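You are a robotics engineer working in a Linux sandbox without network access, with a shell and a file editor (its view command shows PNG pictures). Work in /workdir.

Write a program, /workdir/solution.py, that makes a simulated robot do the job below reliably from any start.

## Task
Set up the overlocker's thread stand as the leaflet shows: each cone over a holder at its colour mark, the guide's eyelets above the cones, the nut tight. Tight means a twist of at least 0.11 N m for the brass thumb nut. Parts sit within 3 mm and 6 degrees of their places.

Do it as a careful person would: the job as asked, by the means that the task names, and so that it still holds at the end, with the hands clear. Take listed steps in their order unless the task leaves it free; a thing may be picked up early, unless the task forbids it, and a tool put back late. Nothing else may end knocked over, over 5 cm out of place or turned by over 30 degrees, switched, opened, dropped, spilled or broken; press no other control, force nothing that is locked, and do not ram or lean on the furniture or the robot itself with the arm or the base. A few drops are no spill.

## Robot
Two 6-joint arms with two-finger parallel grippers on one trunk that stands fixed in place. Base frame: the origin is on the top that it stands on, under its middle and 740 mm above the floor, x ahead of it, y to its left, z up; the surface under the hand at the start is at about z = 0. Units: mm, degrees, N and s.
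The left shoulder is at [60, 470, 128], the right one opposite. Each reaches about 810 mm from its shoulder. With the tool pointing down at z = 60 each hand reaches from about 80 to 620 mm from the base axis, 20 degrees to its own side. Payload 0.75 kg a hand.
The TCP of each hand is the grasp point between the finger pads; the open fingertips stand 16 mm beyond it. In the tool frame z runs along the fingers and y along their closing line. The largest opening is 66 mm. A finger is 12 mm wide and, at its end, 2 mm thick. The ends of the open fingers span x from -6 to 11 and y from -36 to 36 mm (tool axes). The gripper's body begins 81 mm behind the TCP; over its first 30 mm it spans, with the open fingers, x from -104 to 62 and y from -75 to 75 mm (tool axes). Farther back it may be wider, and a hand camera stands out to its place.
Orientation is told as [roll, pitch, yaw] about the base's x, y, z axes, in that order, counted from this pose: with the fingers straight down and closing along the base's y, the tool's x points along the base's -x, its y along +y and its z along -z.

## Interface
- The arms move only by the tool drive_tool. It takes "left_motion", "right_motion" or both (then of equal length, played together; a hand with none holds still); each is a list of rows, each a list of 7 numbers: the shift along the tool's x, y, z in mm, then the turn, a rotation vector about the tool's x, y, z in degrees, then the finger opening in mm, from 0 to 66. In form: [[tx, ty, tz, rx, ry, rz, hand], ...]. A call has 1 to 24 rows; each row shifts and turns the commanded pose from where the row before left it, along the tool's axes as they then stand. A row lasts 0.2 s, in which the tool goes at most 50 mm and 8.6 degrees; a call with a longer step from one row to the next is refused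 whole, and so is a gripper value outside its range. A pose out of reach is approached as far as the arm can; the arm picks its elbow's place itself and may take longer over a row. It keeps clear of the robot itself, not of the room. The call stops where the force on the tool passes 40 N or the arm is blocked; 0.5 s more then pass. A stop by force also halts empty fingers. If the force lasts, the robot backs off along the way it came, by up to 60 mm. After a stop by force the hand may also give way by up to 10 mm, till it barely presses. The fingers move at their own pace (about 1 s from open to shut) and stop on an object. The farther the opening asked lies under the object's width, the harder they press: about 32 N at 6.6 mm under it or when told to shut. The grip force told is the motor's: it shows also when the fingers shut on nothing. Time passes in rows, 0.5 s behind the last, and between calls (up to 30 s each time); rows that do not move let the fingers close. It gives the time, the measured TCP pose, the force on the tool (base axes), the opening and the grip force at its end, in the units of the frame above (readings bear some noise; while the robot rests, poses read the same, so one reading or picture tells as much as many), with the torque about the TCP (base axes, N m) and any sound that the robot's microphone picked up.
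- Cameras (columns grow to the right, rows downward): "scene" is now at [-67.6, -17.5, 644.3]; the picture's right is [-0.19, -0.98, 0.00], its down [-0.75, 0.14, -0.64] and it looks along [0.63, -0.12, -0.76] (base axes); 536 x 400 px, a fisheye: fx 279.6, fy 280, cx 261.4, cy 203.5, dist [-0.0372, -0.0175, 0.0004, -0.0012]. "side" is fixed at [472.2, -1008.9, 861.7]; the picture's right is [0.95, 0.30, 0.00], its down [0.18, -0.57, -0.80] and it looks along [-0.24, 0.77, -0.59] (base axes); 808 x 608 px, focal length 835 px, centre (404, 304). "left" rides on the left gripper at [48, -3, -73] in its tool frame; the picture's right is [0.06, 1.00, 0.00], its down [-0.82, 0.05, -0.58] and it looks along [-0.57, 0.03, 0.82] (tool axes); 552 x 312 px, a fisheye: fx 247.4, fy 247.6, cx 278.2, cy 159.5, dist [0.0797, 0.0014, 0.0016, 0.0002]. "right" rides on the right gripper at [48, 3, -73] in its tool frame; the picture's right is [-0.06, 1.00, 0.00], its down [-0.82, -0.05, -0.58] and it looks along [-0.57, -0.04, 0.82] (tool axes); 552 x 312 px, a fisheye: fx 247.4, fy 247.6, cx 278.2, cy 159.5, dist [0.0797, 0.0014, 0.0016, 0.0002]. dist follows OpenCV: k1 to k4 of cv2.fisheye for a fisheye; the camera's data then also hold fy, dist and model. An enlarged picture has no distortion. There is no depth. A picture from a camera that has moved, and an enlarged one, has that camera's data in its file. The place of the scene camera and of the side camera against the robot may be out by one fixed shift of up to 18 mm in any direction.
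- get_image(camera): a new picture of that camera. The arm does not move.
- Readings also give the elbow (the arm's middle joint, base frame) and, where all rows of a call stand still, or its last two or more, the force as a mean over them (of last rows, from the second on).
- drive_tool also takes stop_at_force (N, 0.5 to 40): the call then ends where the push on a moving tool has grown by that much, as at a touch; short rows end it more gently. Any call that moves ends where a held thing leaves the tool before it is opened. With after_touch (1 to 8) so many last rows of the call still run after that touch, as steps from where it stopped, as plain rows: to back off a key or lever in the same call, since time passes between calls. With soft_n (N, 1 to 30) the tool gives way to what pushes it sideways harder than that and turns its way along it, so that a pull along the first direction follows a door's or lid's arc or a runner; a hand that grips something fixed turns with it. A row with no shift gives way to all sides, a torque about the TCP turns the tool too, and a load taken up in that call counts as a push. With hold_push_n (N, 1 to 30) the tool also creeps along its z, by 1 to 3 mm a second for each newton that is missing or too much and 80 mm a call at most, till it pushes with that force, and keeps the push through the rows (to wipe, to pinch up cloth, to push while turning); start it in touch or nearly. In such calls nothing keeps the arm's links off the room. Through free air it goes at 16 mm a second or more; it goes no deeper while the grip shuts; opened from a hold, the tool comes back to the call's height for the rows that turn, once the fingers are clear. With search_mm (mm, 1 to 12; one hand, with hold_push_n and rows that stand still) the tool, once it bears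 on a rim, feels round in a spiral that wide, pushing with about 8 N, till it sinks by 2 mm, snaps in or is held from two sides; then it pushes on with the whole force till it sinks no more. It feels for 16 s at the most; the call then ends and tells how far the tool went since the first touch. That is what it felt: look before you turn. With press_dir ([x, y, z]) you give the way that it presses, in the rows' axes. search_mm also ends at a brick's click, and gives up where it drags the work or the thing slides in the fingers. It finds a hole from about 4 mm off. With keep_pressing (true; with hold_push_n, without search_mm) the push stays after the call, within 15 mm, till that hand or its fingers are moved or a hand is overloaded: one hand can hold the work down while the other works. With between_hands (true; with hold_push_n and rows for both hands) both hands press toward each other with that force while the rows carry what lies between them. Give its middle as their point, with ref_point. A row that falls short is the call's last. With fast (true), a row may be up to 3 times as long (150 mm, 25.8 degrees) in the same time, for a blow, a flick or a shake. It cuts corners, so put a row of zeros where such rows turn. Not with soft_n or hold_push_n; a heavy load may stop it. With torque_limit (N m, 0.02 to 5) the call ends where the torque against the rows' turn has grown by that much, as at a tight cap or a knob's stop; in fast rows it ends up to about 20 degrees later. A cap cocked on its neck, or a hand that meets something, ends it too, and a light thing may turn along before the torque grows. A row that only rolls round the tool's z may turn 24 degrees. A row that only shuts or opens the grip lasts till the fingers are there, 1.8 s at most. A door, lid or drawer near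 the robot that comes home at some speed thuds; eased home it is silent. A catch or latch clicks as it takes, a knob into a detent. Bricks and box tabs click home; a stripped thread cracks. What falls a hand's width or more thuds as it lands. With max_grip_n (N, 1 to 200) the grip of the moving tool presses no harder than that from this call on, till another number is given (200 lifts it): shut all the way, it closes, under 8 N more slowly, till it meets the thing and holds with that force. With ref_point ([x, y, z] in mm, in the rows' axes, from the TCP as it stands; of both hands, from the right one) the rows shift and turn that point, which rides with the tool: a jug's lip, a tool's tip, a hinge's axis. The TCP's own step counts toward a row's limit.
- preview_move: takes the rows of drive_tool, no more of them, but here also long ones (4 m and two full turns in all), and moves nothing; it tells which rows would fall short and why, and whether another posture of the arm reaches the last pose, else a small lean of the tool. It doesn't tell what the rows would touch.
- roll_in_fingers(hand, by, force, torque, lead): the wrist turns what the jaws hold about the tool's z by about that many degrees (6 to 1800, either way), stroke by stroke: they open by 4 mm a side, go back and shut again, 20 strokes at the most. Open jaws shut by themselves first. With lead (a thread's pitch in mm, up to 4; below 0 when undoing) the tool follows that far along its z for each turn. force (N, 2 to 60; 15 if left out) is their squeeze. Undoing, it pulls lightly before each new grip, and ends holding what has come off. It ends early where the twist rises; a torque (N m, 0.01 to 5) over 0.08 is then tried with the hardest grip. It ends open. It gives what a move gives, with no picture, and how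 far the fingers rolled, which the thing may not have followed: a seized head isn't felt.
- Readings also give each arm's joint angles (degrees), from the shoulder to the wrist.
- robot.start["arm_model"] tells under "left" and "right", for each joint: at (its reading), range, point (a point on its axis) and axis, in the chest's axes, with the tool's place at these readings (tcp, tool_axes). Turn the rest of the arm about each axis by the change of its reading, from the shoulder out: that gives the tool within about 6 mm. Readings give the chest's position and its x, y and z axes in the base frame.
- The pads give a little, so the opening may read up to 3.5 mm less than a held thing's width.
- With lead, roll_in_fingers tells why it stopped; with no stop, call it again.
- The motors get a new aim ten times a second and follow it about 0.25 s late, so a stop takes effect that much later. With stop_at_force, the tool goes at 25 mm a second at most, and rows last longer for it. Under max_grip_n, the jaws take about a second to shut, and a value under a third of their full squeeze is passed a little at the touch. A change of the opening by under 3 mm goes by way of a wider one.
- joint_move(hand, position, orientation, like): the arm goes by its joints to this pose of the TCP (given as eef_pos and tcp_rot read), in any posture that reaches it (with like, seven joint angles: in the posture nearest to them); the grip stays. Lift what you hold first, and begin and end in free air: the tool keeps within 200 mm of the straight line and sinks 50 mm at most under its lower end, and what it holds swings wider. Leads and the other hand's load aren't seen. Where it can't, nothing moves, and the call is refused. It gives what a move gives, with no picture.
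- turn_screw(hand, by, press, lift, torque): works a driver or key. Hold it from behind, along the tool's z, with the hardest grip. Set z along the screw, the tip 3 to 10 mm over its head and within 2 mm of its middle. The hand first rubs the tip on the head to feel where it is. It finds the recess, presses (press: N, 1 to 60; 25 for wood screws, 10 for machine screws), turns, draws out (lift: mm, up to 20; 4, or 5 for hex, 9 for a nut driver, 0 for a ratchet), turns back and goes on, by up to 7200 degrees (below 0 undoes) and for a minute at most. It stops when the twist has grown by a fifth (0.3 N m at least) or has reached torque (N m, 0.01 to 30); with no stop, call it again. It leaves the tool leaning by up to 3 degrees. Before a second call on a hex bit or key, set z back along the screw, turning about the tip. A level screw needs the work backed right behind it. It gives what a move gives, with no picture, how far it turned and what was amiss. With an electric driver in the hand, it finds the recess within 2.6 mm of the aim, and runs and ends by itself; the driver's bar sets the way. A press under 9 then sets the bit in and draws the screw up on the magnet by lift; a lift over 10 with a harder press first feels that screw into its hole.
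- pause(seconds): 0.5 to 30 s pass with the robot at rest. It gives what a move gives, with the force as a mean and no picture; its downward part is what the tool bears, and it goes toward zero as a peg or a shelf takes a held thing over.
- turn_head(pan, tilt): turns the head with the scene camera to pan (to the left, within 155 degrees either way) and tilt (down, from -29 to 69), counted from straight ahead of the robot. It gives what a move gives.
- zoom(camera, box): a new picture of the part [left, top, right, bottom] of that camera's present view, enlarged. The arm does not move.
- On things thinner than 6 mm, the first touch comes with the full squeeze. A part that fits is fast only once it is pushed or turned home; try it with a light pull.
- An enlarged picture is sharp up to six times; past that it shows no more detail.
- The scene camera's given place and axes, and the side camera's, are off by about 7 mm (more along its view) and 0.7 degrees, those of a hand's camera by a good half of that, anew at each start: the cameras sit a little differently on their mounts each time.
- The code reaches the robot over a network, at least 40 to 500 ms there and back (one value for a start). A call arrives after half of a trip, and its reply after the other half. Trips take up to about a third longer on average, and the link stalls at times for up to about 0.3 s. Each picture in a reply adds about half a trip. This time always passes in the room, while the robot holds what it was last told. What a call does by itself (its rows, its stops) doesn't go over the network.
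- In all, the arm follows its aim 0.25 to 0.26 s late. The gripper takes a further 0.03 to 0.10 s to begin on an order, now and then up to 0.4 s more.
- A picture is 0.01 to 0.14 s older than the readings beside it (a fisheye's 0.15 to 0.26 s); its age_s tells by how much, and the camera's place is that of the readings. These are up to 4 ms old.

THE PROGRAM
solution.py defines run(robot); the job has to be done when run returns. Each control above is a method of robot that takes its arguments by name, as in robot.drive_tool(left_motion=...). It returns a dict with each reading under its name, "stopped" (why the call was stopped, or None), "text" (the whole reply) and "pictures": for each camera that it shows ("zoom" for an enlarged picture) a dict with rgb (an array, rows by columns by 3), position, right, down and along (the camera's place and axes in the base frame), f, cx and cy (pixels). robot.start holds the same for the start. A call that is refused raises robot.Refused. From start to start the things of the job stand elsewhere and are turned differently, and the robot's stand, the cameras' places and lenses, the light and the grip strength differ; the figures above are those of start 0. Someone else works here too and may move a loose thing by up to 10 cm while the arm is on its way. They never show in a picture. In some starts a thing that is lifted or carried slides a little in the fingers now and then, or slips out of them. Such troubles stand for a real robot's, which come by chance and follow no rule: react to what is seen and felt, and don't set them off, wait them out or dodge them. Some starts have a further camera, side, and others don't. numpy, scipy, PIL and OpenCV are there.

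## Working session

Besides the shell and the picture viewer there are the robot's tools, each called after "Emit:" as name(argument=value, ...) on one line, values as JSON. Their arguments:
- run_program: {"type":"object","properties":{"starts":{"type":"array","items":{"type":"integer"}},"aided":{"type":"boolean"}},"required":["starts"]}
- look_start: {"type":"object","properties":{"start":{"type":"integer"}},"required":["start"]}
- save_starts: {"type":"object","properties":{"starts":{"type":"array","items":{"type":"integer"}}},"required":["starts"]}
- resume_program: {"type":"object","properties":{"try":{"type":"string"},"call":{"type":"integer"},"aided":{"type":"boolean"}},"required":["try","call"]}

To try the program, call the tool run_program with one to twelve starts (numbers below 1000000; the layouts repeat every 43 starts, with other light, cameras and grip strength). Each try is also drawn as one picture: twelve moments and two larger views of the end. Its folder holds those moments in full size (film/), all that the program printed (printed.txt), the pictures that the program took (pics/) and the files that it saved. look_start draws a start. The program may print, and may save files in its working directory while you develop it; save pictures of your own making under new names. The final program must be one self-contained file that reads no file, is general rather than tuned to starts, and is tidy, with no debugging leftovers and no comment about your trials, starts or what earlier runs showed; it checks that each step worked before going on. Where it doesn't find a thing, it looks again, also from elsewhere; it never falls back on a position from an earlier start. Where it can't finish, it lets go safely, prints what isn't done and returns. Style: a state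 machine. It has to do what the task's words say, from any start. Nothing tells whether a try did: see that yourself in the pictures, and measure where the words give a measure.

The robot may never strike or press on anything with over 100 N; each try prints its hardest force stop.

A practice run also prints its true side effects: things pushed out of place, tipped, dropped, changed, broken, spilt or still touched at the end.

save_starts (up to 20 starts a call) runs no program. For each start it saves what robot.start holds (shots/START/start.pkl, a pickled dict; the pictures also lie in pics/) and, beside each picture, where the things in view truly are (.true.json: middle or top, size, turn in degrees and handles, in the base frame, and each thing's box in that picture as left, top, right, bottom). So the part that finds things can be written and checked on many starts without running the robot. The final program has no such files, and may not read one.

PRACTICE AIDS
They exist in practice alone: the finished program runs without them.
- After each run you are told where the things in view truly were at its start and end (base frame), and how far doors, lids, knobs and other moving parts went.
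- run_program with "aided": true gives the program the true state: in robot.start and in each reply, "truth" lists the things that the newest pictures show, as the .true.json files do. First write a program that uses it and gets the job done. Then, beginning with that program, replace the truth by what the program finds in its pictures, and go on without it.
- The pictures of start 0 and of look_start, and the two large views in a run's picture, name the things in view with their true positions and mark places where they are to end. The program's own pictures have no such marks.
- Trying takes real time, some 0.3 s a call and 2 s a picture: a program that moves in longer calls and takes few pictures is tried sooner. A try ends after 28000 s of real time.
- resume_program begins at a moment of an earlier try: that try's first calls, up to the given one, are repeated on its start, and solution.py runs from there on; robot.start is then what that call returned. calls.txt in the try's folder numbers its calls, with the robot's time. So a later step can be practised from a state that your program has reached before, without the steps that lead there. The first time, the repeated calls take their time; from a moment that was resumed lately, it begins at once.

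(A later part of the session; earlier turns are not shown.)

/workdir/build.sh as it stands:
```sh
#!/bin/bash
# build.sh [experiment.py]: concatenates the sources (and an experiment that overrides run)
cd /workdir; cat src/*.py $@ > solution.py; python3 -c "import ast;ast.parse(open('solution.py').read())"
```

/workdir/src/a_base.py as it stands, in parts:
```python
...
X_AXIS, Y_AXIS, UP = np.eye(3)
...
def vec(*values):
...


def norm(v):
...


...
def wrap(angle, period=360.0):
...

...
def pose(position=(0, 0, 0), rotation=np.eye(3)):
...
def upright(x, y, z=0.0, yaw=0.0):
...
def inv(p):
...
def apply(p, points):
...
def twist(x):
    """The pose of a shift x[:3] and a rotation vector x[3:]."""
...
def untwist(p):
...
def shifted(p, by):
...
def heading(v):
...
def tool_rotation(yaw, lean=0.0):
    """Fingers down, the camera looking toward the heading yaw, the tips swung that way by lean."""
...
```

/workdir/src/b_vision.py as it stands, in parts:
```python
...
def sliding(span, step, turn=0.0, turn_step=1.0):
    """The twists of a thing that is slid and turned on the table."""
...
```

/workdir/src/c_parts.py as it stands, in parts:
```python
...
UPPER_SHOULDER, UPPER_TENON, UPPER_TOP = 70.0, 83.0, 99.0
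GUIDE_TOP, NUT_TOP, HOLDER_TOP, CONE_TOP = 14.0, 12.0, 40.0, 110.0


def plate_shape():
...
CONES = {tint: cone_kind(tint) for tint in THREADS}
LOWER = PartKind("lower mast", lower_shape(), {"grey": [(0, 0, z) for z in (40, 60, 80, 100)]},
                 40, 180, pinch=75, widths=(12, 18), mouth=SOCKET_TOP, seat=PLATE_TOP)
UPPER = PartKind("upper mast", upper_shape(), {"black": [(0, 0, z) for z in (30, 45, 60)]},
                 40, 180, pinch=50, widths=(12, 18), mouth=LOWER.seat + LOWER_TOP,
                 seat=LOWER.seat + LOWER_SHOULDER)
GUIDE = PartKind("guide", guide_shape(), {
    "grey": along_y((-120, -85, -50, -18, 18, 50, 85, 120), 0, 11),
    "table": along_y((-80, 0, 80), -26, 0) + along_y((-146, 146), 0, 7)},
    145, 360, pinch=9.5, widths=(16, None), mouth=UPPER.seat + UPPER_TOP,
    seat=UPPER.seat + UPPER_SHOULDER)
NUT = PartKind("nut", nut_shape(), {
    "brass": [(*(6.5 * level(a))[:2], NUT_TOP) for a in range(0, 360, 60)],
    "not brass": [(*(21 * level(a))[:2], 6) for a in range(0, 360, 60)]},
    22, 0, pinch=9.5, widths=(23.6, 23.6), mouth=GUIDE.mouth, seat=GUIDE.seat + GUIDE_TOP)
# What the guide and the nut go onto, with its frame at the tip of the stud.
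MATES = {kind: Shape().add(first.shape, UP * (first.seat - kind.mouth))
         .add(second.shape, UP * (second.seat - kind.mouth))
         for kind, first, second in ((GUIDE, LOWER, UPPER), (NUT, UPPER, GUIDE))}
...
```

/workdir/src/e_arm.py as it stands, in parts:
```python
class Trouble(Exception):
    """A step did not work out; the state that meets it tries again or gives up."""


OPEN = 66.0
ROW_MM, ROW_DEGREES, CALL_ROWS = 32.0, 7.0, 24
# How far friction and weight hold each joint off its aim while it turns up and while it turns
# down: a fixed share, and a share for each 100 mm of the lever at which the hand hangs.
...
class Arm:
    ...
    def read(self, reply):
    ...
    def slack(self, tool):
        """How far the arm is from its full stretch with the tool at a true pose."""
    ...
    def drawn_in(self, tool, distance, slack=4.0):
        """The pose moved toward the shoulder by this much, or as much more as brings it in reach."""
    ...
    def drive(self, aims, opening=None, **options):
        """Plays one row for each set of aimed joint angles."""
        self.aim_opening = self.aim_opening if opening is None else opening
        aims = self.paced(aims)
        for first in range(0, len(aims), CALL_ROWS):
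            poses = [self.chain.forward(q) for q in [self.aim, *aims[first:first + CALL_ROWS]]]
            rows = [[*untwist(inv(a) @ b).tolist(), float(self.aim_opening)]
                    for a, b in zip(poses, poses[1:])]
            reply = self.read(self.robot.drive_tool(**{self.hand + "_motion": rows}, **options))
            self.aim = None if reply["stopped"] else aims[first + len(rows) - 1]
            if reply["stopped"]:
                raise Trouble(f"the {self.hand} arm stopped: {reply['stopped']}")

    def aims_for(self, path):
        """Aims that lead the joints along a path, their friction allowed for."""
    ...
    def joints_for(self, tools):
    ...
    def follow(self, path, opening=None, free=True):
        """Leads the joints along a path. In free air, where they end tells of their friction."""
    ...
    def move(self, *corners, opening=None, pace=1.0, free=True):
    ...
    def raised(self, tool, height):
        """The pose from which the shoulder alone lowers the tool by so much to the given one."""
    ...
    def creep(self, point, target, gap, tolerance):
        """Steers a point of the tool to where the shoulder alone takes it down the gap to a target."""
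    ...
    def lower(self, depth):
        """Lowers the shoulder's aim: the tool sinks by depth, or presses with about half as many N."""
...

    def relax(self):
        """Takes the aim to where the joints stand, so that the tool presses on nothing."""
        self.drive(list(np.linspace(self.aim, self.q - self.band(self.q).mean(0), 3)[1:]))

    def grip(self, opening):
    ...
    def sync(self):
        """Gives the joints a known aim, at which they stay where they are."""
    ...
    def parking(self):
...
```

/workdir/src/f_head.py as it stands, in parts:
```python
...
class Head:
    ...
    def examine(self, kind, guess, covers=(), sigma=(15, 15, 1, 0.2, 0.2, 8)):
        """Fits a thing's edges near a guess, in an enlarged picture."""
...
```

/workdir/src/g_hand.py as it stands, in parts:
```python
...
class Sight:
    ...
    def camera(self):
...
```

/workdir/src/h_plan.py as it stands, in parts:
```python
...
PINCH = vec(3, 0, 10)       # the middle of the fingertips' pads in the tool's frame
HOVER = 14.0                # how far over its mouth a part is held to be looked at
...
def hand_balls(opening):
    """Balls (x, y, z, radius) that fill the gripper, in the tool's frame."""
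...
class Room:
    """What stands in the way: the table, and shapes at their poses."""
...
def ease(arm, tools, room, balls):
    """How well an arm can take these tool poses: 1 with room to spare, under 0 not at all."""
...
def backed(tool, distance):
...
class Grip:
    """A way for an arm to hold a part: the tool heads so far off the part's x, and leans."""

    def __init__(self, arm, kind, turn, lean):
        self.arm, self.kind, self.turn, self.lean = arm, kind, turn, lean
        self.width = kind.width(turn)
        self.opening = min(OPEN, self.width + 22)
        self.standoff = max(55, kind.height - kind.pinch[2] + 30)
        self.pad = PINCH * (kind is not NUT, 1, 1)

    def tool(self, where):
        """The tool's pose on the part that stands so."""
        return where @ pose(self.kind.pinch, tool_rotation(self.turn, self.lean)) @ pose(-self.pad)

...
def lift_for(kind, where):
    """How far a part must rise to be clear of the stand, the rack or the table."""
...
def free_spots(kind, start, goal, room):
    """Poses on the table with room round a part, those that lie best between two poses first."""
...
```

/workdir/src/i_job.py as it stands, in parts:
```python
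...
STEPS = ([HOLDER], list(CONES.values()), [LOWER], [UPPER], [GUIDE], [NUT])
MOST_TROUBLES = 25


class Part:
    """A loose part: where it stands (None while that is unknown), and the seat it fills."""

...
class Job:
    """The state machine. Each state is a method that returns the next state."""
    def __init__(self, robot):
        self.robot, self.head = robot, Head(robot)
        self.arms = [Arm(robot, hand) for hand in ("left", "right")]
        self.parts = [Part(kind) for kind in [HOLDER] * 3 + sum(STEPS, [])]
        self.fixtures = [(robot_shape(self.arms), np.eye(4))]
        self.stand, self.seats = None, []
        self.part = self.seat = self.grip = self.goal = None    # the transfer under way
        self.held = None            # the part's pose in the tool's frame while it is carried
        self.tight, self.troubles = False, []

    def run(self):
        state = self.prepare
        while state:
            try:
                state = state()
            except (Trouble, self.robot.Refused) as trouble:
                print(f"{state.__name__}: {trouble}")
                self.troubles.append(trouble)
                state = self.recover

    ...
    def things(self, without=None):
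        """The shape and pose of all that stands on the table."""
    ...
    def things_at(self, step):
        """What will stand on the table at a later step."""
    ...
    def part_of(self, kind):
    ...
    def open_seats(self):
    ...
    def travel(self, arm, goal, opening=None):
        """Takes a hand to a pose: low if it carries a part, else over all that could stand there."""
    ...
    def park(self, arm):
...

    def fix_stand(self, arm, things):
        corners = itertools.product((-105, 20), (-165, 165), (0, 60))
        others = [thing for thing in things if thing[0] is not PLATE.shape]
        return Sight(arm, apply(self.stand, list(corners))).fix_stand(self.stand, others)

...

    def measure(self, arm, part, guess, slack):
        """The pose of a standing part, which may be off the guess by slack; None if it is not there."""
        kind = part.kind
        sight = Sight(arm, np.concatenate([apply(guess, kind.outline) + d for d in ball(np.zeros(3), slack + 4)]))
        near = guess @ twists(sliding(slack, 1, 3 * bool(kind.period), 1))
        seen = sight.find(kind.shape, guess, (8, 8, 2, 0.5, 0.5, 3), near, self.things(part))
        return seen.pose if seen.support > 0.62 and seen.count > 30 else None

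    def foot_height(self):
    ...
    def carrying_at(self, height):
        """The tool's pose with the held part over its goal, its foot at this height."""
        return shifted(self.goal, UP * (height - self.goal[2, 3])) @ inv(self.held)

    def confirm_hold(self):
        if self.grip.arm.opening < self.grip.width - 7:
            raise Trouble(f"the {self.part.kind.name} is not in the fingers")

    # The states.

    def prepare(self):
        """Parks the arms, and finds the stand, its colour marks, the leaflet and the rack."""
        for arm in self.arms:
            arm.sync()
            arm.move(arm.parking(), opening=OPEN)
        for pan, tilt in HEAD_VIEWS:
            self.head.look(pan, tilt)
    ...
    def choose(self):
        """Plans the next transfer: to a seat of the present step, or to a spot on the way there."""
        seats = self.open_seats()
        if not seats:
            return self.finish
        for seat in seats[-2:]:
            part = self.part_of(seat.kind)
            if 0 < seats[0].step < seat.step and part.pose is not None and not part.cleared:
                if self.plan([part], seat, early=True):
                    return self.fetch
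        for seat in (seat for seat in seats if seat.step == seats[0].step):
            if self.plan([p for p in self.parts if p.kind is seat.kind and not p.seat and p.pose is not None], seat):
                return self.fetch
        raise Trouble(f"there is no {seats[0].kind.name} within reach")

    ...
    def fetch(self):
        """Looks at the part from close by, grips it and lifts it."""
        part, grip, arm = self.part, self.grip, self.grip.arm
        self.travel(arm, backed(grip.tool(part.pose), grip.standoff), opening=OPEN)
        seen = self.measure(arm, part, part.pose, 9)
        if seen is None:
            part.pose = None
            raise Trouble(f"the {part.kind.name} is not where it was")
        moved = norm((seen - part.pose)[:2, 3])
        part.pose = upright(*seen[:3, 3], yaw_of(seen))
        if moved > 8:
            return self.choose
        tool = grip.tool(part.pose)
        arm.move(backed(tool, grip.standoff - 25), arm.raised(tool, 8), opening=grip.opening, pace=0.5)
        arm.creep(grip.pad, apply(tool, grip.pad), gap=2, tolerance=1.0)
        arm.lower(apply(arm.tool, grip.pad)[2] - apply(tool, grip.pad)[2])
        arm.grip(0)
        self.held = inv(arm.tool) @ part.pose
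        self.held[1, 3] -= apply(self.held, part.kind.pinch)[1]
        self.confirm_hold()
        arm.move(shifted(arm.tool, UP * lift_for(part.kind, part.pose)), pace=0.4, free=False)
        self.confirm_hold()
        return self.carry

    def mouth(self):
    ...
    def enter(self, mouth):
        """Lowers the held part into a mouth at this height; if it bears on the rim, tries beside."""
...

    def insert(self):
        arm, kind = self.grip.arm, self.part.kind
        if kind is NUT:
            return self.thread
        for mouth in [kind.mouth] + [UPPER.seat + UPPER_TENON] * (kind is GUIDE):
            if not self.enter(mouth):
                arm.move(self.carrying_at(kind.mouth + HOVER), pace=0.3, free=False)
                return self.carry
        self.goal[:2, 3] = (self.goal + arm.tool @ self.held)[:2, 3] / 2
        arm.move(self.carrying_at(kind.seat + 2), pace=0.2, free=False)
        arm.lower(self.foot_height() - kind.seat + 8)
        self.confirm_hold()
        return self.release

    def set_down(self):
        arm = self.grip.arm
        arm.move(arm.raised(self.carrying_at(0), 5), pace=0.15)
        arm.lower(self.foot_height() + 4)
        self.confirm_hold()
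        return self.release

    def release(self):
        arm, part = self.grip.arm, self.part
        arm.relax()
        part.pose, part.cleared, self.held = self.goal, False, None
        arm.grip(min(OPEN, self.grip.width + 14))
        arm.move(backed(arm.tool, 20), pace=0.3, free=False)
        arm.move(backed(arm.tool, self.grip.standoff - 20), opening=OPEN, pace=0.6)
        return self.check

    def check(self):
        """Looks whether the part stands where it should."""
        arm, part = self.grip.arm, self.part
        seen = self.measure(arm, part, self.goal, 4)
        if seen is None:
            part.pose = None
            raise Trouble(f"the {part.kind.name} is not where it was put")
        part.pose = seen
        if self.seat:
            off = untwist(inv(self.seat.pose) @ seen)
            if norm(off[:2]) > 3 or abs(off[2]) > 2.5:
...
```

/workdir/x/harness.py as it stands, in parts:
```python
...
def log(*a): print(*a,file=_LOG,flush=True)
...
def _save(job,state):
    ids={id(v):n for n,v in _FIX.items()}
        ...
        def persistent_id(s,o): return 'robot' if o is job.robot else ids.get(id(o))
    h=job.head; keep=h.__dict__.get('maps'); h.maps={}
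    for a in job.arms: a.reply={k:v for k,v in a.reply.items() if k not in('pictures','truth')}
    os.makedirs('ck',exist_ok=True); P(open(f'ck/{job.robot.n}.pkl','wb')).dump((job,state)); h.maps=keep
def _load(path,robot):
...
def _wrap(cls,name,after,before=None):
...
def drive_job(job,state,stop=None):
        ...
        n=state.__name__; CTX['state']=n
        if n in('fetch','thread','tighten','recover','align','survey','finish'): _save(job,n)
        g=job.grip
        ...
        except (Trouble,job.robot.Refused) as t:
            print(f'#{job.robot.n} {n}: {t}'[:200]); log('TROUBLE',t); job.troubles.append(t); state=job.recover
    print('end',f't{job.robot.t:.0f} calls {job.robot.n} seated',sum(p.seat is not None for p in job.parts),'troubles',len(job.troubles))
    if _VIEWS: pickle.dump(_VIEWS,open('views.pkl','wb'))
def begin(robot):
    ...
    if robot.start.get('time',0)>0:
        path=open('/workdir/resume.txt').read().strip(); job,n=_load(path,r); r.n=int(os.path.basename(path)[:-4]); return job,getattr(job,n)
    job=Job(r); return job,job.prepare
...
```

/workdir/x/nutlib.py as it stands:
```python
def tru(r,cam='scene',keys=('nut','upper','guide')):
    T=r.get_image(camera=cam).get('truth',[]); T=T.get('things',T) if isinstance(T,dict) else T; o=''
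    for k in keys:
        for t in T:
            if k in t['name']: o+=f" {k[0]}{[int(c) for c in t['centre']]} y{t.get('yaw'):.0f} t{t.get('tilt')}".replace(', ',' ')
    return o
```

Emit:
resume_program(try="020_start1", call=636, aided=true)

```text
start 1: the program ran to its end; ended at 1293 s after 37 calls; force stops 0; side effects: none; picture: runs/022_start1/film.png
truly, at the start (base frame, mm): white cone holder middle [99.0, 261.0, 20.0], turned 93.0 degrees; white cone holder middle [198.0, 223.0, 20.0], turned -167.0 degrees; white cone holder middle [320.0, 272.0, 20.0], turned -85.0 degrees; white cone holder middle [240.0, 372.0, 20.0], turned -118.0 degrees; yellow thread cone middle [454.0, -283.0, 55.0], turned 62.0 degrees; teal thread cone middle [167.0, -191.0, 55.0], turned 147.0 degrees; black thread cone middle [369.0, -370.0, 55.0], turned -81.0 degrees; red thread cone middle [264.0, -243.0, 55.0], turned -79.0 degrees; silver lower mast middle [440.0, 335.0, 59.0], turned -90.0 degrees; black upper mast middle [440.0, 265.0, 53.0], turned -90.0 degrees; grey thread guide middle [452.0, -13.0, 7.0], turned -95.0 degrees; brass thumb nut middle [432.0, 188.0, 6.0], turned 20.0 degrees
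truly, at the end (base frame, mm): white cone holder middle [295.0, -40.0, 36.0], turned -145.0 degrees; white cone holder middle [294.0, 39.0, 36.0], turned -150.0 degrees; yellow thread cone middle [296.0, 118.0, 71.0], turned 104.0 degrees; teal thread cone middle [293.0, 39.0, 71.0], turned 144.0 degrees; black thread cone middle [295.0, -40.0, 71.0], turned -37.0 degrees; red thread cone middle [294.0, -118.0, 71.0], turned -73.0 degrees; silver lower mast middle [355.0, 0.0, 71.0], turned -89.0 degrees; black upper mast middle [355.0, 0.0, 155.0], turned -86.0 degrees; grey thread guide middle [326.0, 0.0, 183.0], turned -91.0 degrees; brass thumb nut middle [355.0, 0.0, 196.0], turned 29.0 degrees; leaflet middle [651.0, 73.0, 133.0], turned -86.0 degrees
STOP 8.9 22.2 T 0.07 stopped in row 6 (left hand):   
open 8.3 32.1 T 0.06    n[355 0 196] y29 t0 l[355 0 71] y-93 t0 u[355 0 155] y-96 t0 g[326 5 183] y-101 t0
grip 44.7 22.5 T -0.06    n[356 3 196] y29 t1 l[355 1 71] y-93 t1 u[355 2 155] y-96 t1 g[327 8 183] y-101 t1
STOP 31.1 22.5 T 0.0 stopped in row 3 (left hand):   
open 31.3 32.4 T 0.0    n[355 0 196] y25 t0 l[355 0 71] y-92 t0 u[355 0 155] y-90 t0 g[326 3 183] y-95 t0
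off 31.1 66.0 T -0.09    n[355 0 196] y25 t0 l[355 0 71] y-92 t0 u[355 0 155] y-90 t0 g[326 3 183] y-95 t0
ck 649
at -31.7 66.0 T -0.1    n[355 0 196] y25 t0 l[355 0 71] y-92 t0 u[355 0 155] y-90 t0 g[326 3 183] y-95 t0
50 -32.1 50.1 T 0.13    n[355 0 196] y25 t0 l[355 0 71] y-92 t0 u[355 0 155] y-90 t0 g[326 3 183] y-95 t0
40 -32.1 39.9 T 0.01    n[355 0 196] y25 t0 l[355 0 71] y-92 t0 u[355 0 155] y-90 t0 g[326 3 183] y-95 t0
30 -32.1 30.0 T -0.01    n[355 0 196] y25 t0 l[355 0 71] y-91 t0 u[355 0 155] y-90 t0 g[326 3 183] y-95 t0
24 -32.1 24.0 T 0.03    n[355 0 196] y27 t0 l[355 0 71] y-91 t0 u[355 0 155] y-88 t0 g[326 2 183] y-93 t0
0 -32.1 15.3 T 0.04    n[355 0 196] y29 t0 l[355 0 71] y-89 t0 u[355 0 155] y-86 t0 g[325 0 183] y-91 t0
[-0.25 -0.52 -0.09 -0.03 -0.1   0.52]
open -32.2 40.2 T 0.11    n[355 0 196] y29 t0 l[355 0 71] y-89 t0 u[355 0 155] y-86 t0 g[326 0 183] y-91 t0
off -32.6 66.0 T 0.0    n[355 0 196] y29 t0 l[355 0 71] y-89 t0 u[355 0 155] y-86 t0 g[326 0 183] y-91 t0
```

```bash
cd /workdir && cat > x/nut7.py <<'E'
def run(robot):
    job,state=begin(robot); a=job.grip.arm; r=job.robot; CTX['job']=job
    pad=vec(0,0,10); c=vec(*job.goal[:2,3],195+11.-4.6); b=heading(c-a.chain.shoulder); lean=22
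    def rep(t,T=False): print(t,round(wrap(heading(-a.tool[:3,0])-b),1),a.opening,(a.reply['stopped'] or '')[:17],tru(r,'scene',('nut','lower','upper','guide')) if T else '')
    def at(h,dz=0): return pose(c+UP*dz,tool_rotation(b+h,lean))@pose(-pad)
    def arc(h0,h1,dz=0): return a.joints_for([at(x,dz) for x in np.linspace(h0,h1,int(abs(h1-h0)/7.5)+2)[1:]])
    H=45; a.grip(32)
    a.move(backed(a.tool,55),opening=OPEN,pace=.5); rep('off',1)
    G=job.stand@pose((0,0,176))
    tool=G@pose((1,78,9.5),tool_rotation(-90,20))@pose(-PINCH)
    a.move(shifted(tool,UP*55),pace=.5); a.move(tool,pace=.3); a.grip(0); rep('grip',1)
    a.relax(); a.grip(40); a.move(backed(a.tool,55),pace=.5); rep('off',1)
    a.move(backed(at(H),45),opening=40); a.move(at(H),pace=.3); a.grip(0); rep('on nut',1)
    for k in range(9):
        try:
            aims=a.aims_for(arc(H-k%5*18,H-18-k%5*18,-.5)); a.drive(aims+aims[-1:]); rep('turned',1)
            if k==4: a.grip(32); a.follow(arc(-H,H),32); a.grip(0); rep('grip',1)
            if k==7: break
        except Trouble as t:
            rep('STOP',0); break
    a.grip(32); rep('open',1)
E
echo /workdir/runs/020_start1/ck/632.pkl > resume.txt; ls runs/020_start1/ck | sort -n | tail -4; ./build.sh x/harness.py x/nutlib.py x/nut7.py
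```

```text
623.pkl
628.pkl
632.pkl
636.pkl
```

Emit:
resume_program(try="020_start1", call=632, aided=true)

```text
start 1: the program ran to its end; ended at 1288 s after 38 calls; force stops 0; side effects: none; picture: runs/023_start1/film.png
truly, at the start (base frame, mm): white cone holder middle [99.0, 261.0, 20.0], turned 93.0 degrees; white cone holder middle [198.0, 223.0, 20.0], turned -167.0 degrees; white cone holder middle [320.0, 272.0, 20.0], turned -85.0 degrees; white cone holder middle [240.0, 372.0, 20.0], turned -118.0 degrees; yellow thread cone middle [454.0, -283.0, 55.0], turned 62.0 degrees; teal thread cone middle [167.0, -191.0, 55.0], turned 147.0 degrees; black thread cone middle [369.0, -370.0, 55.0], turned -81.0 degrees; red thread cone middle [264.0, -243.0, 55.0], turned -79.0 degrees; silver lower mast middle [440.0, 335.0, 59.0], turned -90.0 degrees; black upper mast middle [440.0, 265.0, 53.0], turned -90.0 degrees; grey thread guide middle [452.0, -13.0, 7.0], turned -95.0 degrees; brass thumb nut middle [432.0, 188.0, 6.0], turned 20.0 degrees
truly, at the end (base frame, mm): white cone holder middle [294.0, 39.0, 36.0], turned -150.0 degrees; yellow thread cone middle [296.0, 118.0, 71.0], turned 104.0 degrees; teal thread cone middle [293.0, 39.0, 71.0], turned 144.0 degrees; black thread cone middle [295.0, -40.0, 71.0], turned -37.0 degrees; red thread cone middle [294.0, -118.0, 71.0], turned -73.0 degrees; silver lower mast middle [355.0, 0.0, 71.0], turned -87.0 degrees; black upper mast middle [355.0, 0.0, 155.0], turned -82.0 degrees; grey thread guide middle [326.0, -5.0, 183.0], turned -81.0 degrees; brass thumb nut middle [355.0, 0.0, 196.0], turned 34.0 degrees; leaflet middle [651.0, 73.0, 133.0],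 turned -86.0 degrees
off 45.4 65.7   n[355 0 196] y153 t0 l[355 0 71] y-93 t0 u[355 0 155] y-97 t0 g[326 6 183] y-102 t0
grip -31.6 15.3   n[354 0 196] y154 t0 l[355 0 71] y-93 t0 u[355 0 155] y-95 t0 g[325 0 183] y-90 t0
off -31.6 40.2   n[355 0 196] y155 t0 l[355 0 71] y-93 t0 u[355 0 155] y-95 t0 g[325 0 183] y-90 t0
on nut 45.0 22.8   n[357 3 196] y155 t1 l[355 1 71] y-92 t1 u[356 2 155] y-94 t1 g[327 2 183] y-90 t1
turned 27.2 22.8   n[356 1 196] y138 t1 l[355 0 71] y-93 t0 u[356 0 156] y-98 t1 g[326 2 184] y-93 t1
turned 9.3 22.8   n[356 1 196] y120 t1 l[355 0 71] y-93 t0 u[356 0 155] y-98 t1 g[326 2 184] y-94 t1
turned -8.8 22.8   n[356 0 197] y102 t1 l[355 0 71] y-93 t0 u[356 0 156] y-98 t1 g[327 2 184] y-94 t1
turned -26.8 22.8   n[356 1 197] y84 t1 l[355 0 71] y-93 t0 u[356 0 156] y-98 t1 g[326 3 184] y-95 t1
turned -44.9 22.5   n[356 2 197] y66 t1 l[355 0 71] y-93 t1 u[356 1 156] y-97 t1 g[327 4 184] y-94 t1
grip 45.1 22.5   n[355 0 196] y67 t0 l[355 0 71] y-93 t0 u[355 0 155] y-96 t0 g[326 2 183] y-94 t0
turned 27.2 22.5   n[355 0 196] y49 t0 l[355 0 71] y-93 t0 u[355 0 155] y-98 t0 g[326 3 183] y-97 t0
turned 9.6 22.5   n[355 0 196] y31 t0 l[355 0 71] y-94 t0 u[355 0 155] y-100 t0 g[326 5 183] y-99 t0
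turned -7.7 22.5   n[355 1 196] y14 t0 l[355 0 71] y-94 t0 u[355 1 155] y-103 t0 g[326 6 183] y-101 t0
open -7.4 31.5   n[355 0 196] y34 t0 l[355 0 71] y-87 t0 u[355 0 155] y-82 t0 g[326 -5 183] y-81 t0
```

```bash
cd /workdir; grep '^#' runs/016_start1/log.txt | awk 'NR<=22 || NR>95' | cut -c1-130; awk '{print $4}' runs/016_start1/calls.txt | sort | uniq -c; ls runs/016_start1/pics | wc -l; ls runs/016_start1/pics | sed 's/.*_//' | sort | uniq -c; nproc
```

```text
#0 t0 r0 prepare
#9 t9 r15 survey
#59 t102 r124 choose
#59 t102 r124 fetch holder left lean 30 turn -74 from [317. 269.   0.] to [ 294. -120.   16.] 
#68 t120 r140 carry
#69 t126 r149 align
#73 t130 r157 insert
#82 t146 r177 release
#86 t154 r185 check
#88 t156 r188 survey
#93 t165 r198 choose
#93 t165 r198 fetch holder left lean 10 turn -102 from [196. 220.   0.] to [294. -42.  16.] 
#101 t183 r213 carry
#102 t189 r218 align
#106 t193 r225 insert
#112 t206 r240 release
#116 t213 r247 check
#118 t215 r249 survey
#123 t224 r259 choose
#123 t224 r259 fetch holder left lean 0 turn -81 from [236. 369.   0.] to [293.  36.  16.] 
#133 t244 r276 carry
#134 t250 r285 align
#500 t910 r983 align
#504 t914 r990 insert
#504 t914 r990 thread
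    326 drive_tool
     13 get_image
      2 joint_move
     64 pause
     13 turn_head
     86 zoom
206
      1 left.json
      1 left.png
      1 right.json
      1 right.png
     14 scene.json
     14 scene.png
      1 side.json
      1 side.png
     86 zoom.json
     86 zoom.png
2
```

```bash
cd /workdir && grep -A22 'fetch red cone' runs/016_start5/log.txt | cut -c1-150; grep -A22 'fetch yellow cone' runs/016_start5/log.txt | cut -c1-150; ls -la --time-style=full-iso runs/020_start1/ck | head -5
```

```text
#297 t535 r612 fetch red cone right lean 0 turn 81 from [ 272. -191.    0.] to [295. -62.  16.] 
   move#298 r 3 [ 274. -188.  150.] err [ 3.4 -2.   0.2] slack 189 g 65.5
   find#300 scred 0.99 n316 [-2.06  1.2  -0.3   0.26  0.03 -0.1 ]
   move#301 r 2 [ 273. -186.  102.] err [-1.5  2.3  0.7] slack 214 g 65.5
   creep True calls 2 [-0.95  3.02  8.68] -> [0.35 0.7  1.07]
   lower 1.1 [ 273.1 -185.9   93.6] F [-3.1 -2.3  3.9] g 65.5
   move#306 r 1 [ 273. -186.  125.] err [-0.2 -1.6 -2. ] slack 201 g 44.6
#306 t554 r629 carry
   move#307 r 3 [296. -59. 183.] err [-2.3 -0.1  3.9] slack 69 g 44.6
#307 t559 r635 align
   find#309 scred 0.98 n297 [-0.17  0.27  0.17  0.44 -0.04 -1.19]
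   stand True [-1.36  0.07  0.65 -0.04 -0.03 -0.07]
#311 t563 r642 insert
   move#312 r 1 [296. -59. 176.] err [ 4.3 -2.4 -0.7] slack 74 g 44.6
   creep True calls 10 [ 6.44 -2.79  6.3 ] -> [ 0.23 -0.19  1.68]
   lower 8.7 [-0.39  1.24 69.07 -0.36 -1.49  0.95] F [ -5.1 -10.7  -2.7] g 44.6
   move#324 r 1 [297. -58. 111.] err [-0.9  0.9  0.2] slack 97 g 44.9
   lower 10.2 [-2.46 -0.19 15.01 -0.11  0.84  0.95] F [-5.5 -9.2  7.3] g 44.9
#325 t586 r668 release
   move#328 r 1 [296. -58. 128.] err [-0.1 -1.8 -1.7] slack 91 g 58.8
   move#329 r 1 [297. -59. 162.] err [-1.3 -1.7 -1.6] slack 77 g 65.8
#329 t593 r673 check
   find#331 scred 1.00 n287 [-0.5  -0.24 -0.49  0.3  -0.05  1.07]
#180 t325 r379 fetch yellow cone right lean 50 turn 75 from [ 390. -290.    0.] to [294. 172.  16.] 
   move#181 r 3 [ 355. -323.  129.] err [-0.5  0.1  0.8] slack 376 g 66.0
   find#183 scyellow 1.00 n217 [ 0.98  1.56  1.67  0.07 -0.01  0.92]
   move#184 r 2 [ 389. -293.  102.] err [-1.1 -1.1 -0.5] slack 356 g 66.0
   creep True calls 2 [-0.34 -0.84  7.7 ] -> [0.23 0.43 2.89]
   lower 2.9 [ 387.7 -291.8   95.3] F [-5.9 -3.3  2.5] g 66.0
   move#189 r 1 [ 389. -291.  127.] err [-1.4 -1.  -2.1] slack 343 g 43.0
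#189 t345 r395 carry
   move#191 r 3 [292. 169. 184.] err [ 0.2 -0.7 -4.3] slack 45 g 43.0
#191 t353 r405 align
   find#193 scyellow 0.91 n142 [ 1.88  1.1  -0.91  0.14 -1.41 -0.36]
   stand False [0. 0. 0. 0. 0. 0.]
#195 t358 r412 insert
   move#196 r 1 [292. 168. 177.] err [-0.3 -0.1 -4.3] slack 49 g 43.0
   creep False calls 12 [-0.5  -0.61  2.73] -> [ 0.44 -0.81  1.94]
   lower 8.9 [-0.43  0.33 67.4  -0.35 -0.17  0.69] F [-0.2  1.   3. ] g 42.7
   move#210 r 1 [292. 168. 111.] err [ 0.8  0.6 -0.9] slack 64 g 42.7
   lower 9.2 [ 1.03  2.08 15.58  0.23 -0.12 -0.15] F [-2.  -8.4  8.1] g 42.7
#211 t382 r443 release
   move#214 r 1 [287. 156. 122.] err [0.9 0.6 1. ] slack 75 g 58.8
   move#215 r 1 [278. 131. 147.] err [0.5 0.5 1.5] slack 96 g 65.8
#215 t389 r449 check
   find#217 scyellow 1.00 n210 [ 0.55  1.57 -0.69 -0.19  0.03 -1.37]
total 391108
drwxr-xr-x 2 agent agent     4096 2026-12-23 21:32:32.226831509 +0000 .
drwxr-xr-x 5 agent agent     4096 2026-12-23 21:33:29.802828924 +0000 ..
-rw-r--r-- 1 agent agent 16016555 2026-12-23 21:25:14.582851163 +0000 532.pkl
-rw-r--r-- 1 agent agent 16016563 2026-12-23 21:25:32.894850341 +0000 537.pkl
```

```bash
cd /workdir && df -h . | tail -1; du -sh runs; rm -f runs/0{19,20,21,22,23}_start1/ck/5[3-9]*.pkl; cp -r src src_old2; python3 - <<'E'
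def sub(p,a,b,n=1):
    s=open(p).read(); assert s.count(a)>=1,(p,a); open(p,'w').write(s.replace(a,b) if n==0 else s.replace(a,b,n))
c='src/c_parts.py'
sub(c,"GUIDE_TOP, NUT_TOP, HOLDER_TOP, CONE_TOP = 14.0, 12.0, 40.0, 110.0\n","GUIDE_TOP, NUT_TOP, HOLDER_TOP, CONE_TOP = 14.0, 12.0, 40.0, 110.0\nTHREAD_LENGTH = 5.0     # the nut drops onto the stud till it is this far over the guide\n")
sub(c,"mouth=GUIDE.mouth, seat=GUIDE.seat + GUIDE_TOP)","mouth=GUIDE.mouth,\n    seat=GUIDE.seat + GUIDE_TOP + THREAD_LENGTH)")
e='src/e_arm.py'
sub(e,'''class Trouble(Exception):
    """A step did not work out; the state that meets it tries again or gives up."""
''','''class Trouble(Exception):
    """A step did not work out."""


class Stopped(Trouble):
    """A move ended early."""
''')
sub(e,'''            self.aim = None if reply["stopped"] else aims[first + len(rows) - 1]
            if reply["stopped"]:
                raise Trouble(f"the {self.hand} arm stopped: {reply['stopped']}")
''','''            self.aim = self.q if reply["stopped"] else aims[first + len(rows) - 1]
            if reply["stopped"]:
                raise Stopped(reply["stopped"])
''')
sub(e,'''    def relax(self):''','''    def wind(self, tools, torque):
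        """Turns what the fingers hold through some poses; True if it resists with this torque."""
        aims = self.aims_for(self.joints_for(tools))
        try:
            self.drive(aims + aims[-1:], torque_limit=torque)
        except Stopped as stop:
            if "torque" not in str(stop):
                raise
            return True
        return False

    def relax(self):''')
h='src/h_plan.py'
sub(h,'''    def __init__(self, arm, kind, turn, lean):
        self.arm, self.kind, self.turn, self.lean = arm, kind, turn, lean
''','''    def __init__(self, arm, kind, turn, lean, shift=(0, 0, 0)):
        self.arm, self.kind, self.turn, self.lean = arm, kind, turn, lean
        self.pinch = kind.pinch + shift
''')
sub(h,"return where @ pose(self.kind.pinch, tool_rotation","return where @ pose(self.pinch, tool_rotation")
open(h,'a').write('''class Stroke:
    """A way to turn the nut: the leaning hand swings round the stud, so far to either side."""

    def __init__(self, arm, lean, swing, pinch):
        self.arm, self.lean, self.swing, self.pinch = arm, lean, swing, pinch

    def tool(self, angle, press=0.0):
        turn = tool_rotation(heading(self.pinch - self.arm.chain.shoulder) + angle, self.lean)
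        return pose(self.pinch - press * UP, turn) @ pose(-PINCH * (0, 1, 1))

    def arc(self, end, step=7.5, press=0.0):
        """Poses from the hand's present heading to an angle."""
        start = wrap(heading(-self.arm.tool[:3, 0]) - heading(self.pinch - self.arm.chain.shoulder))
        angles = np.linspace(start, end, math.ceil(abs(end - start) / step) + 1)
        return [self.tool(angle, press) for angle in angles[1:]]

    def rate(self, room):
        tools = [self.tool(self.swing), backed(self.tool(0), 50), self.tool(-self.swing)]
        spare = min(1.0, *(0.5 + self.arm.slack(tool) / 80 for tool in tools))
        return ease(self.arm, tools, room, hand_balls(40)) * spare * (self.swing + 40 - 0.3 * self.lean)


def plan_stroke(arms, pinch, room):
    strokes = [Stroke(arm, lean, swing, pinch)
               for arm in arms for lean in (0, 8, 15, 22, 29, 36) for swing in (56, 45, 30, 20)]
    best = max(strokes, key=lambda stroke: stroke.rate(room))
    if best.rate(room) <= 0:
        raise Trouble("the nut is out of reach")
    return best


''')
E
python3 - <<'E'
p='/workdir/src/i_job.py'; s=open(p).read()
i=s.index("    # The states.")
head=s[:i]
head=head.replace('''MOST_TROUBLES = 25
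''','''MOST_TROUBLES = 25
TIGHT = 0.15            # N m; the twist to which the nut is turned
RUN_DOWN = 1750.0       # degrees after which the nut is still clear of the guide
LONGEST_RUN = 5000.0
''')
head=head.replace('''        self.tight, self.troubles = False, []
''','''        self.attempts = 0           # to get the held part into its seat
        self.turned = 0.0           # how far the nut has been turned
        self.tight, self.square = False, True
        self.troubles = 0
''')
head=head.replace("self.troubles.append(trouble)","self.troubles += 1")
head=head.replace('''    def measure(self, arm, part, guess, slack):
        """The pose of a standing part, which may be off the guess by slack; None if it is not there."""''','''    def measure(self, arm, part, guess, slack, turn=3):
        """The pose of a standing part, which may be off the guess by slack and turn, or None."""''')
head=head.replace("sliding(slack, 1, 3 * bool(kind.period), 1)","sliding(slack, 1, turn * bool(kind.period), 1)")
head=head.replace('''    def confirm_hold(self):
        if self.grip.arm.opening < self.grip.width - 7:
''','''    def holding(self):
        return self.grip.arm.aim_opening == 0 and abs(self.grip.arm.opening - self.grip.width) < 7

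    def withdraw(self, arm, distance=50.0):
        """Opens a hand and draws it back along its fingers."""
        if arm.aim_opening == 0:
            arm.relax()
            arm.grip(min(OPEN, arm.opening + 16))
        arm.move(arm.drawn_in(backed(arm.tool, 20), 0), pace=0.3, free=False)
        arm.move(arm.drawn_in(backed(arm.tool, distance - 20), 0), opening=OPEN, pace=0.6)

    def confirm_hold(self):
        if not self.holding():
''')
body=s[i:]
body=body.replace('''        if not seats:
            return self.finish
''','''        if not self.square:
            return self.straighten
        if not seats:
            return self.finish if self.tight else self.tighten
''')
body=body.replace('''        self.confirm_hold()
        return self.carry

    def mouth''','''        self.confirm_hold()
        self.attempts = 0
        return self.carry

    def mouth''')
j=body.index("    def insert(self):")
body=body[:j]+'''    def insert(self):
        arm, kind = self.grip.arm, self.part.kind
        for mouth in [kind.mouth] + [UPPER.seat + UPPER_TENON] * (kind is GUIDE):
            if not self.enter(mouth):
                arm.move(self.carrying_at(kind.mouth + HOVER), pace=0.3, free=False)
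                self.attempts += 1
                if self.attempts == 3:
                    raise Trouble(f"the {kind.name} does not go into its seat")
                return self.carry
        if kind in CONES.values():      # it has play on its holder
            tool, foot = self.carrying_at(kind.seat), self.held[:3, 3]
            arm.move(arm.raised(tool, 6), pace=0.2)
            arm.creep(foot, apply(tool, foot), gap=2, tolerance=0.6)
            arm.lower(self.foot_height() - kind.seat + 1)
        elif kind is NUT:
            arm.lower(self.foot_height() - kind.seat + 2)
            if self.foot_height() > kind.seat + 4:
                raise Trouble("the nut does not drop onto the stud")
        else:
            self.goal[:2, 3] = (self.goal + arm.tool @ self.held)[:2, 3] / 2
            arm.move(self.carrying_at(kind.seat + 2), pace=0.2, free=False)
            arm.lower(self.foot_height() - kind.seat + 8)
        self.confirm_hold()
        return self.release

    def set_down(self):
        arm = self.grip.arm
        arm.move(arm.raised(self.carrying_at(0), 5), pace=0.15)
        arm.lower(self.foot_height() + 4)
        self.confirm_hold()
        return self.release

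    def release(self):
        self.part.pose, self.part.cleared, self.held = self.goal, False, None
        self.withdraw(self.grip.arm, self.grip.standoff)
        return self.check

    def check(self):
        """Looks whether the part stands where it should."""
        arm, part = self.grip.arm, self.part
        on_masts = self.seat and part.kind in MATES     # these may be left leaning
        part.pose = self.measure(arm, part, self.goal, 14 if on_masts else 5, 6)
        if part.pose is None:
            raise Trouble(f"the {part.kind.name} is not where it was put")
        if self.seat:
            off = untwist(inv(self.seat.pose) @ part.pose)
            if norm(off[:2]) > (16 if on_masts else 3) or abs(off[2]) > 2.5:
                raise Trouble(f"the {part.kind.name} is {norm(off[:3]):.0f} mm off its seat")
            part.seat, self.square = self.seat, not on_masts or norm(off[:2]) < 3.5
        return self.survey

    def tighten(self):
        """Turns the nut down stroke by stroke, till it has twice resisted with the full twist.

        The strokes carry the guide round in its play, so it is set straight shortly before the
        nut clamps it, and again at the end."""
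        nut = self.part_of(NUT)
        pinch = nut.seat.pose[:3, 3] + (NUT_TOP - THREAD_LENGTH) * UP
        stroke = plan_stroke(self.arms, pinch, Room(self.things_at(STEPS.index([LOWER]))))
        arm = stroke.arm
        self.travel(arm, backed(stroke.tool(0), 50), opening=OPEN)
        seen = self.measure(arm, nut, shifted(nut.seat.pose, -THREAD_LENGTH / 2 * UP), 14)
        if seen is None:
            nut.pose = nut.seat = None
            raise Trouble("the nut is not on the stud")
        stroke.pinch[:2] = seen[:2, 3]
        arm.move(stroke.tool(0), opening=38, pace=0.3)
        pause_at, stops = RUN_DOWN if self.turned < RUN_DOWN else LONGEST_RUN, 0
        self.square = False
        while stops < 2 and self.turned < pause_at:
            arm.follow(arm.joints_for(stroke.arc(stroke.swing)))
            arm.grip(0)
            if abs(arm.opening - NUT.widths[0]) > 4:
                raise Trouble("the nut is not between the fingers")
            resists = arm.wind(stroke.arc(-stroke.swing, 4 if stops else 7.5, press=1.5), TIGHT)
            arm.grip(33)
            if resists:
                arm.sync()
            stops, self.turned = (stops + 1, self.turned) if resists else (0, self.turned + 2 * stroke.swing)
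        arm.follow(arm.joints_for(stroke.arc(0)))
        self.withdraw(arm)
        nut.pose = self.measure(arm, nut, shifted(nut.seat.pose, -THREAD_LENGTH * UP), 14)
        self.tight = stops == 2
        if self.turned >= LONGEST_RUN:
            return self.finish
        return self.straighten

    def straighten(self):
        """Grips the guide's bar as it should stand, which turns it in its play and rights the masts."""
        guide = self.part_of(GUIDE)
        seat, room = guide.seat.pose, Room(self.things_at(guide.seat.step))
        grips = [Grip(arm, GUIDE, turn, lean, (1, y, 0)) for arm in self.arms
                 for y in (78, -78) for turn in (90, -90) for lean in (0, 10, 20, 30, 40, -10, -20, -30)]
        grip = max(grips, key=lambda grip: grip.rate(seat, room))
        arm = grip.arm
        for other in self.arms:
            if other is not arm:
                self.park(other)
        self.travel(arm, backed(grip.tool(seat), grip.standoff), opening=OPEN)
        self.fix_stand(arm, self.things())
        arm.move(grip.tool(seat), pace=0.3)
        arm.grip(30)
        arm.grip(0)
        self.withdraw(arm, grip.standoff)
        seen = self.measure(arm, guide, seat, 4)
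        off = np.full(6, np.inf) if seen is None else untwist(inv(seat) @ seen)
        if norm(off[:2]) > 3 or abs(off[5]) > 1.5:
            raise Trouble("the guide does not stand straight")
        guide.pose, self.square = seen, True
        return self.choose

    def recover(self):
        """After a trouble: sets a held part aside or frees the hands, and takes stock anew."""
        if self.troubles > MOST_TROUBLES:
            return self.finish
        for arm in self.arms:
            arm.sync()
        if self.held is not None:
            if self.holding():
                return self.set_aside
            self.part.pose = self.held = None
        for arm in self.arms:
            if norm((arm.tool - arm.parking())[:3, 3]) > 25:
                self.withdraw(arm)
        return self.survey if self.seats else self.prepare

    def set_aside(self):
        """Finds a free spot for the held part."""
        arm, kind = self.grip.arm, self.part.kind
        now, room = arm.tool @ self.held, Room(self.things(self.part))
        if self.seat and norm((now - self.goal)[:2, 3]) < 20 and now[2, 3] < kind.mouth + HOVER / 2:
            arm.move(shifted(arm.tool, UP * lift_for(kind, now)), pace=0.3, free=False)
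        for spot in free_spots(kind, now, now, room)[:150]:
            if not kind.period:
                spot = upright(*spot[:3, 3], heading(spot[:3, 3] - arm.chain.shoulder) - self.grip.turn)
            tool = spot @ inv(self.held)
            if ease(arm, [backed(tool, self.grip.standoff), tool], room, hand_balls(OPEN)) > 0.7:
                self.seat, self.goal = None, spot
                return self.carry
        raise Trouble(f"there is no spot for the {kind.name}")

    def finish(self):
        """Clears the hands, and tells what is not done."""
        for arm in self.arms:
            self.park(arm)
        undone = [f"the {seat.kind.name} is not in place" for seat in self.open_seats()]
        undone += ["the nut is not tight"] * (not self.tight) + ["the guide is askew"] * (not self.square)
        print("Not done: " + "; ".join(undone) if undone else "The thread stand is set up.")
        return None


def run(robot):
    Job(robot).run()
'''
open(p,'w').write(head+body)
p='/workdir/x/harness.py'; s=open(p).read()
s=s.replace("job.troubles.append(t)","job.troubles+=1").replace("len(job.troubles)","job.troubles")
s=s.replace("if n in('fetch','thread','tighten','recover','align','survey','finish')","if n in('fetch','tighten','straighten','recover','align','finish')")
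s=s.replace("h=job.head; keep=h.__dict__.get('maps'); h.maps={}","h=job.head; keep=dict(h.__dict__); h.maps={}; h.soft=None; h.view=None")
s=s.replace("dump((job,state)); h.maps=keep","dump((job,state)); h.__dict__.update(keep)")
s=s.replace("    for a in job.arms: a.reply=","    for a in job.arms: a.lens.rgb=a.lens.tones=None; a.reply=")
s=s.replace("job,n=_load(path,r);","job,n=_load(path,r); job.troubles=0; job.__dict__={**dict(attempts=0,turned=0.,square=True),**job.__dict__};")
s+='''
def _survey(s,r,b):
    p=s.part
    if p is not None and p.seat and p.kind is not NUT:
        f=s.head.examine(p.kind,p.seat.pose,s.things(p)[1:],sigma=(8,8,.3,.2,.2,4)); log(f'   HEAD {p.kind.name} {f.support:.2f} n{f.count}',untwist(inv(p.seat.pose)@s.head.camera@f.pose),'hand',untwist(inv(p.seat.pose)@p.pose))
_wrap(Job,'survey',_survey)
_wrap(Arm,'wind',lambda s,r,b,t,q:log(f'   wind#{s.robot.n} {r}',(s.tool-t[-1])[:3,3].round(1),s.opening))
'''
open(p,'w').write(s)
E
grep -n "self.tight\|self.square" src/i_job.py | head -30; ./build.sh x/harness.py; python3 -c "
import sys; sys.path.insert(0,'.'); import dev"
```

```text
/dev/vda        252G  3.9G   78G   5% /
2.4G	runs
37:        self.tight, self.square = False, True
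204:        if not self.square:
207:            return self.finish if self.tight else self.tighten
362:            part.seat, self.square = self.seat, not on_masts or norm(off[:2]) < 3.5
382:        self.square = False
396:        self.tight = stops == 2
422:        guide.pose, self.square = seen, True
460:        undone += ["the nut is not tight"] * (not self.tight) + ["the guide is askew"] * (not self.square)
```

```bash
cd /workdir && python3 - <<'E'
def sub(p,a,b):
    s=open(p).read(); assert s.count(a)>=1,(p,a); open(p,'w').write(s.replace(a,b,1))
j='src/i_job.py'
sub(j,'''    def fix_stand(self, arm, things):''','''    def approach(self, arm, goal):
        """Takes an empty hand to a pose, once the other is out of the way."""
        self.park(self.arms[arm is self.arms[0]])
        self.travel(arm, goal, opening=OPEN)

    def fix_stand(self, arm, things):''')
sub(j,"self.travel(arm, backed(grip.tool(part.pose), grip.standoff), opening=OPEN)","self.approach(arm, backed(grip.tool(part.pose), grip.standoff))")
sub(j,"self.travel(arm, backed(stroke.tool(0), 50), opening=OPEN)","self.approach(arm, backed(stroke.tool(0), 50))")
sub(j,'''        for other in self.arms:
            if other is not arm:
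                self.park(other)
        self.travel(arm, backed(grip.tool(seat), grip.standoff), opening=OPEN)
''','''        self.approach(arm, backed(grip.tool(seat), grip.standoff))
''')
E
cat > x/fixup.py <<'E'
def run(robot):
    CTX['views']=True
    job,state=begin(robot); a=job.grip.arm; a.learnt_lag*=0; job.grip.pinch=job.grip.kind.pinch
    job.seat.pose[2,3]=NUT.seat; job.goal[2,3]=NUT.seat
    drive_job(job,job.carry)
E
echo /workdir/runs/016_start1/ck/500.pkl > resume.txt; ./build.sh x/harness.py x/fixup.py
```

```text
(no output)
```

Emit:
resume_program(try="016_start1", call=500)

```text
start 1: the program ran to its end; ended at 1375 s after 186 calls; force stops 0; side effects: none; picture: runs/024_start1/film.png
truly, at the start (base frame, mm): white cone holder middle [99.0, 261.0, 20.0], turned 93.0 degrees; white cone holder middle [198.0, 223.0, 20.0], turned -167.0 degrees; white cone holder middle [320.0, 272.0, 20.0], turned -85.0 degrees; white cone holder middle [240.0, 372.0, 20.0], turned -118.0 degrees; yellow thread cone middle [454.0, -283.0, 55.0], turned 62.0 degrees; teal thread cone middle [167.0, -191.0, 55.0], turned 147.0 degrees; black thread cone middle [369.0, -370.0, 55.0], turned -81.0 degrees; red thread cone middle [264.0, -243.0, 55.0], turned -79.0 degrees; silver lower mast middle [440.0, 335.0, 59.0], turned -90.0 degrees; black upper mast middle [440.0, 265.0, 53.0], turned -90.0 degrees; grey thread guide middle [452.0, -13.0, 7.0], turned -95.0 degrees; brass thumb nut middle [432.0, 188.0, 6.0], turned 20.0 degrees
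truly, at the end (base frame, mm): white cone holder middle [295.0, 118.0, 36.0], turned 117.0 degrees; yellow thread cone middle [296.0, 118.0, 71.0], turned 104.0 degrees; teal thread cone middle [293.0, 39.0, 71.0], turned 144.0 degrees; black thread cone middle [295.0, -40.0, 71.0], turned -37.0 degrees; red thread cone middle [294.0, -118.0, 71.0], turned -73.0 degrees; silver lower mast middle [355.0, 0.0, 71.0], turned -90.0 degrees; black upper mast middle [355.0, 0.0, 155.0], turned -91.0 degrees; grey thread guide middle [325.0, 0.0, 183.0], turned -90.0 degrees; brass thumb nut middle [355.0, 0.0, 196.0], turned 16.0 degrees
#633 tighten: stopped in row 9 (left hand): the held thing left the tool; the commanded pose is now the measured one
The thread stand is set up.
end t1374 calls 686 seated 12 troubles 1
```

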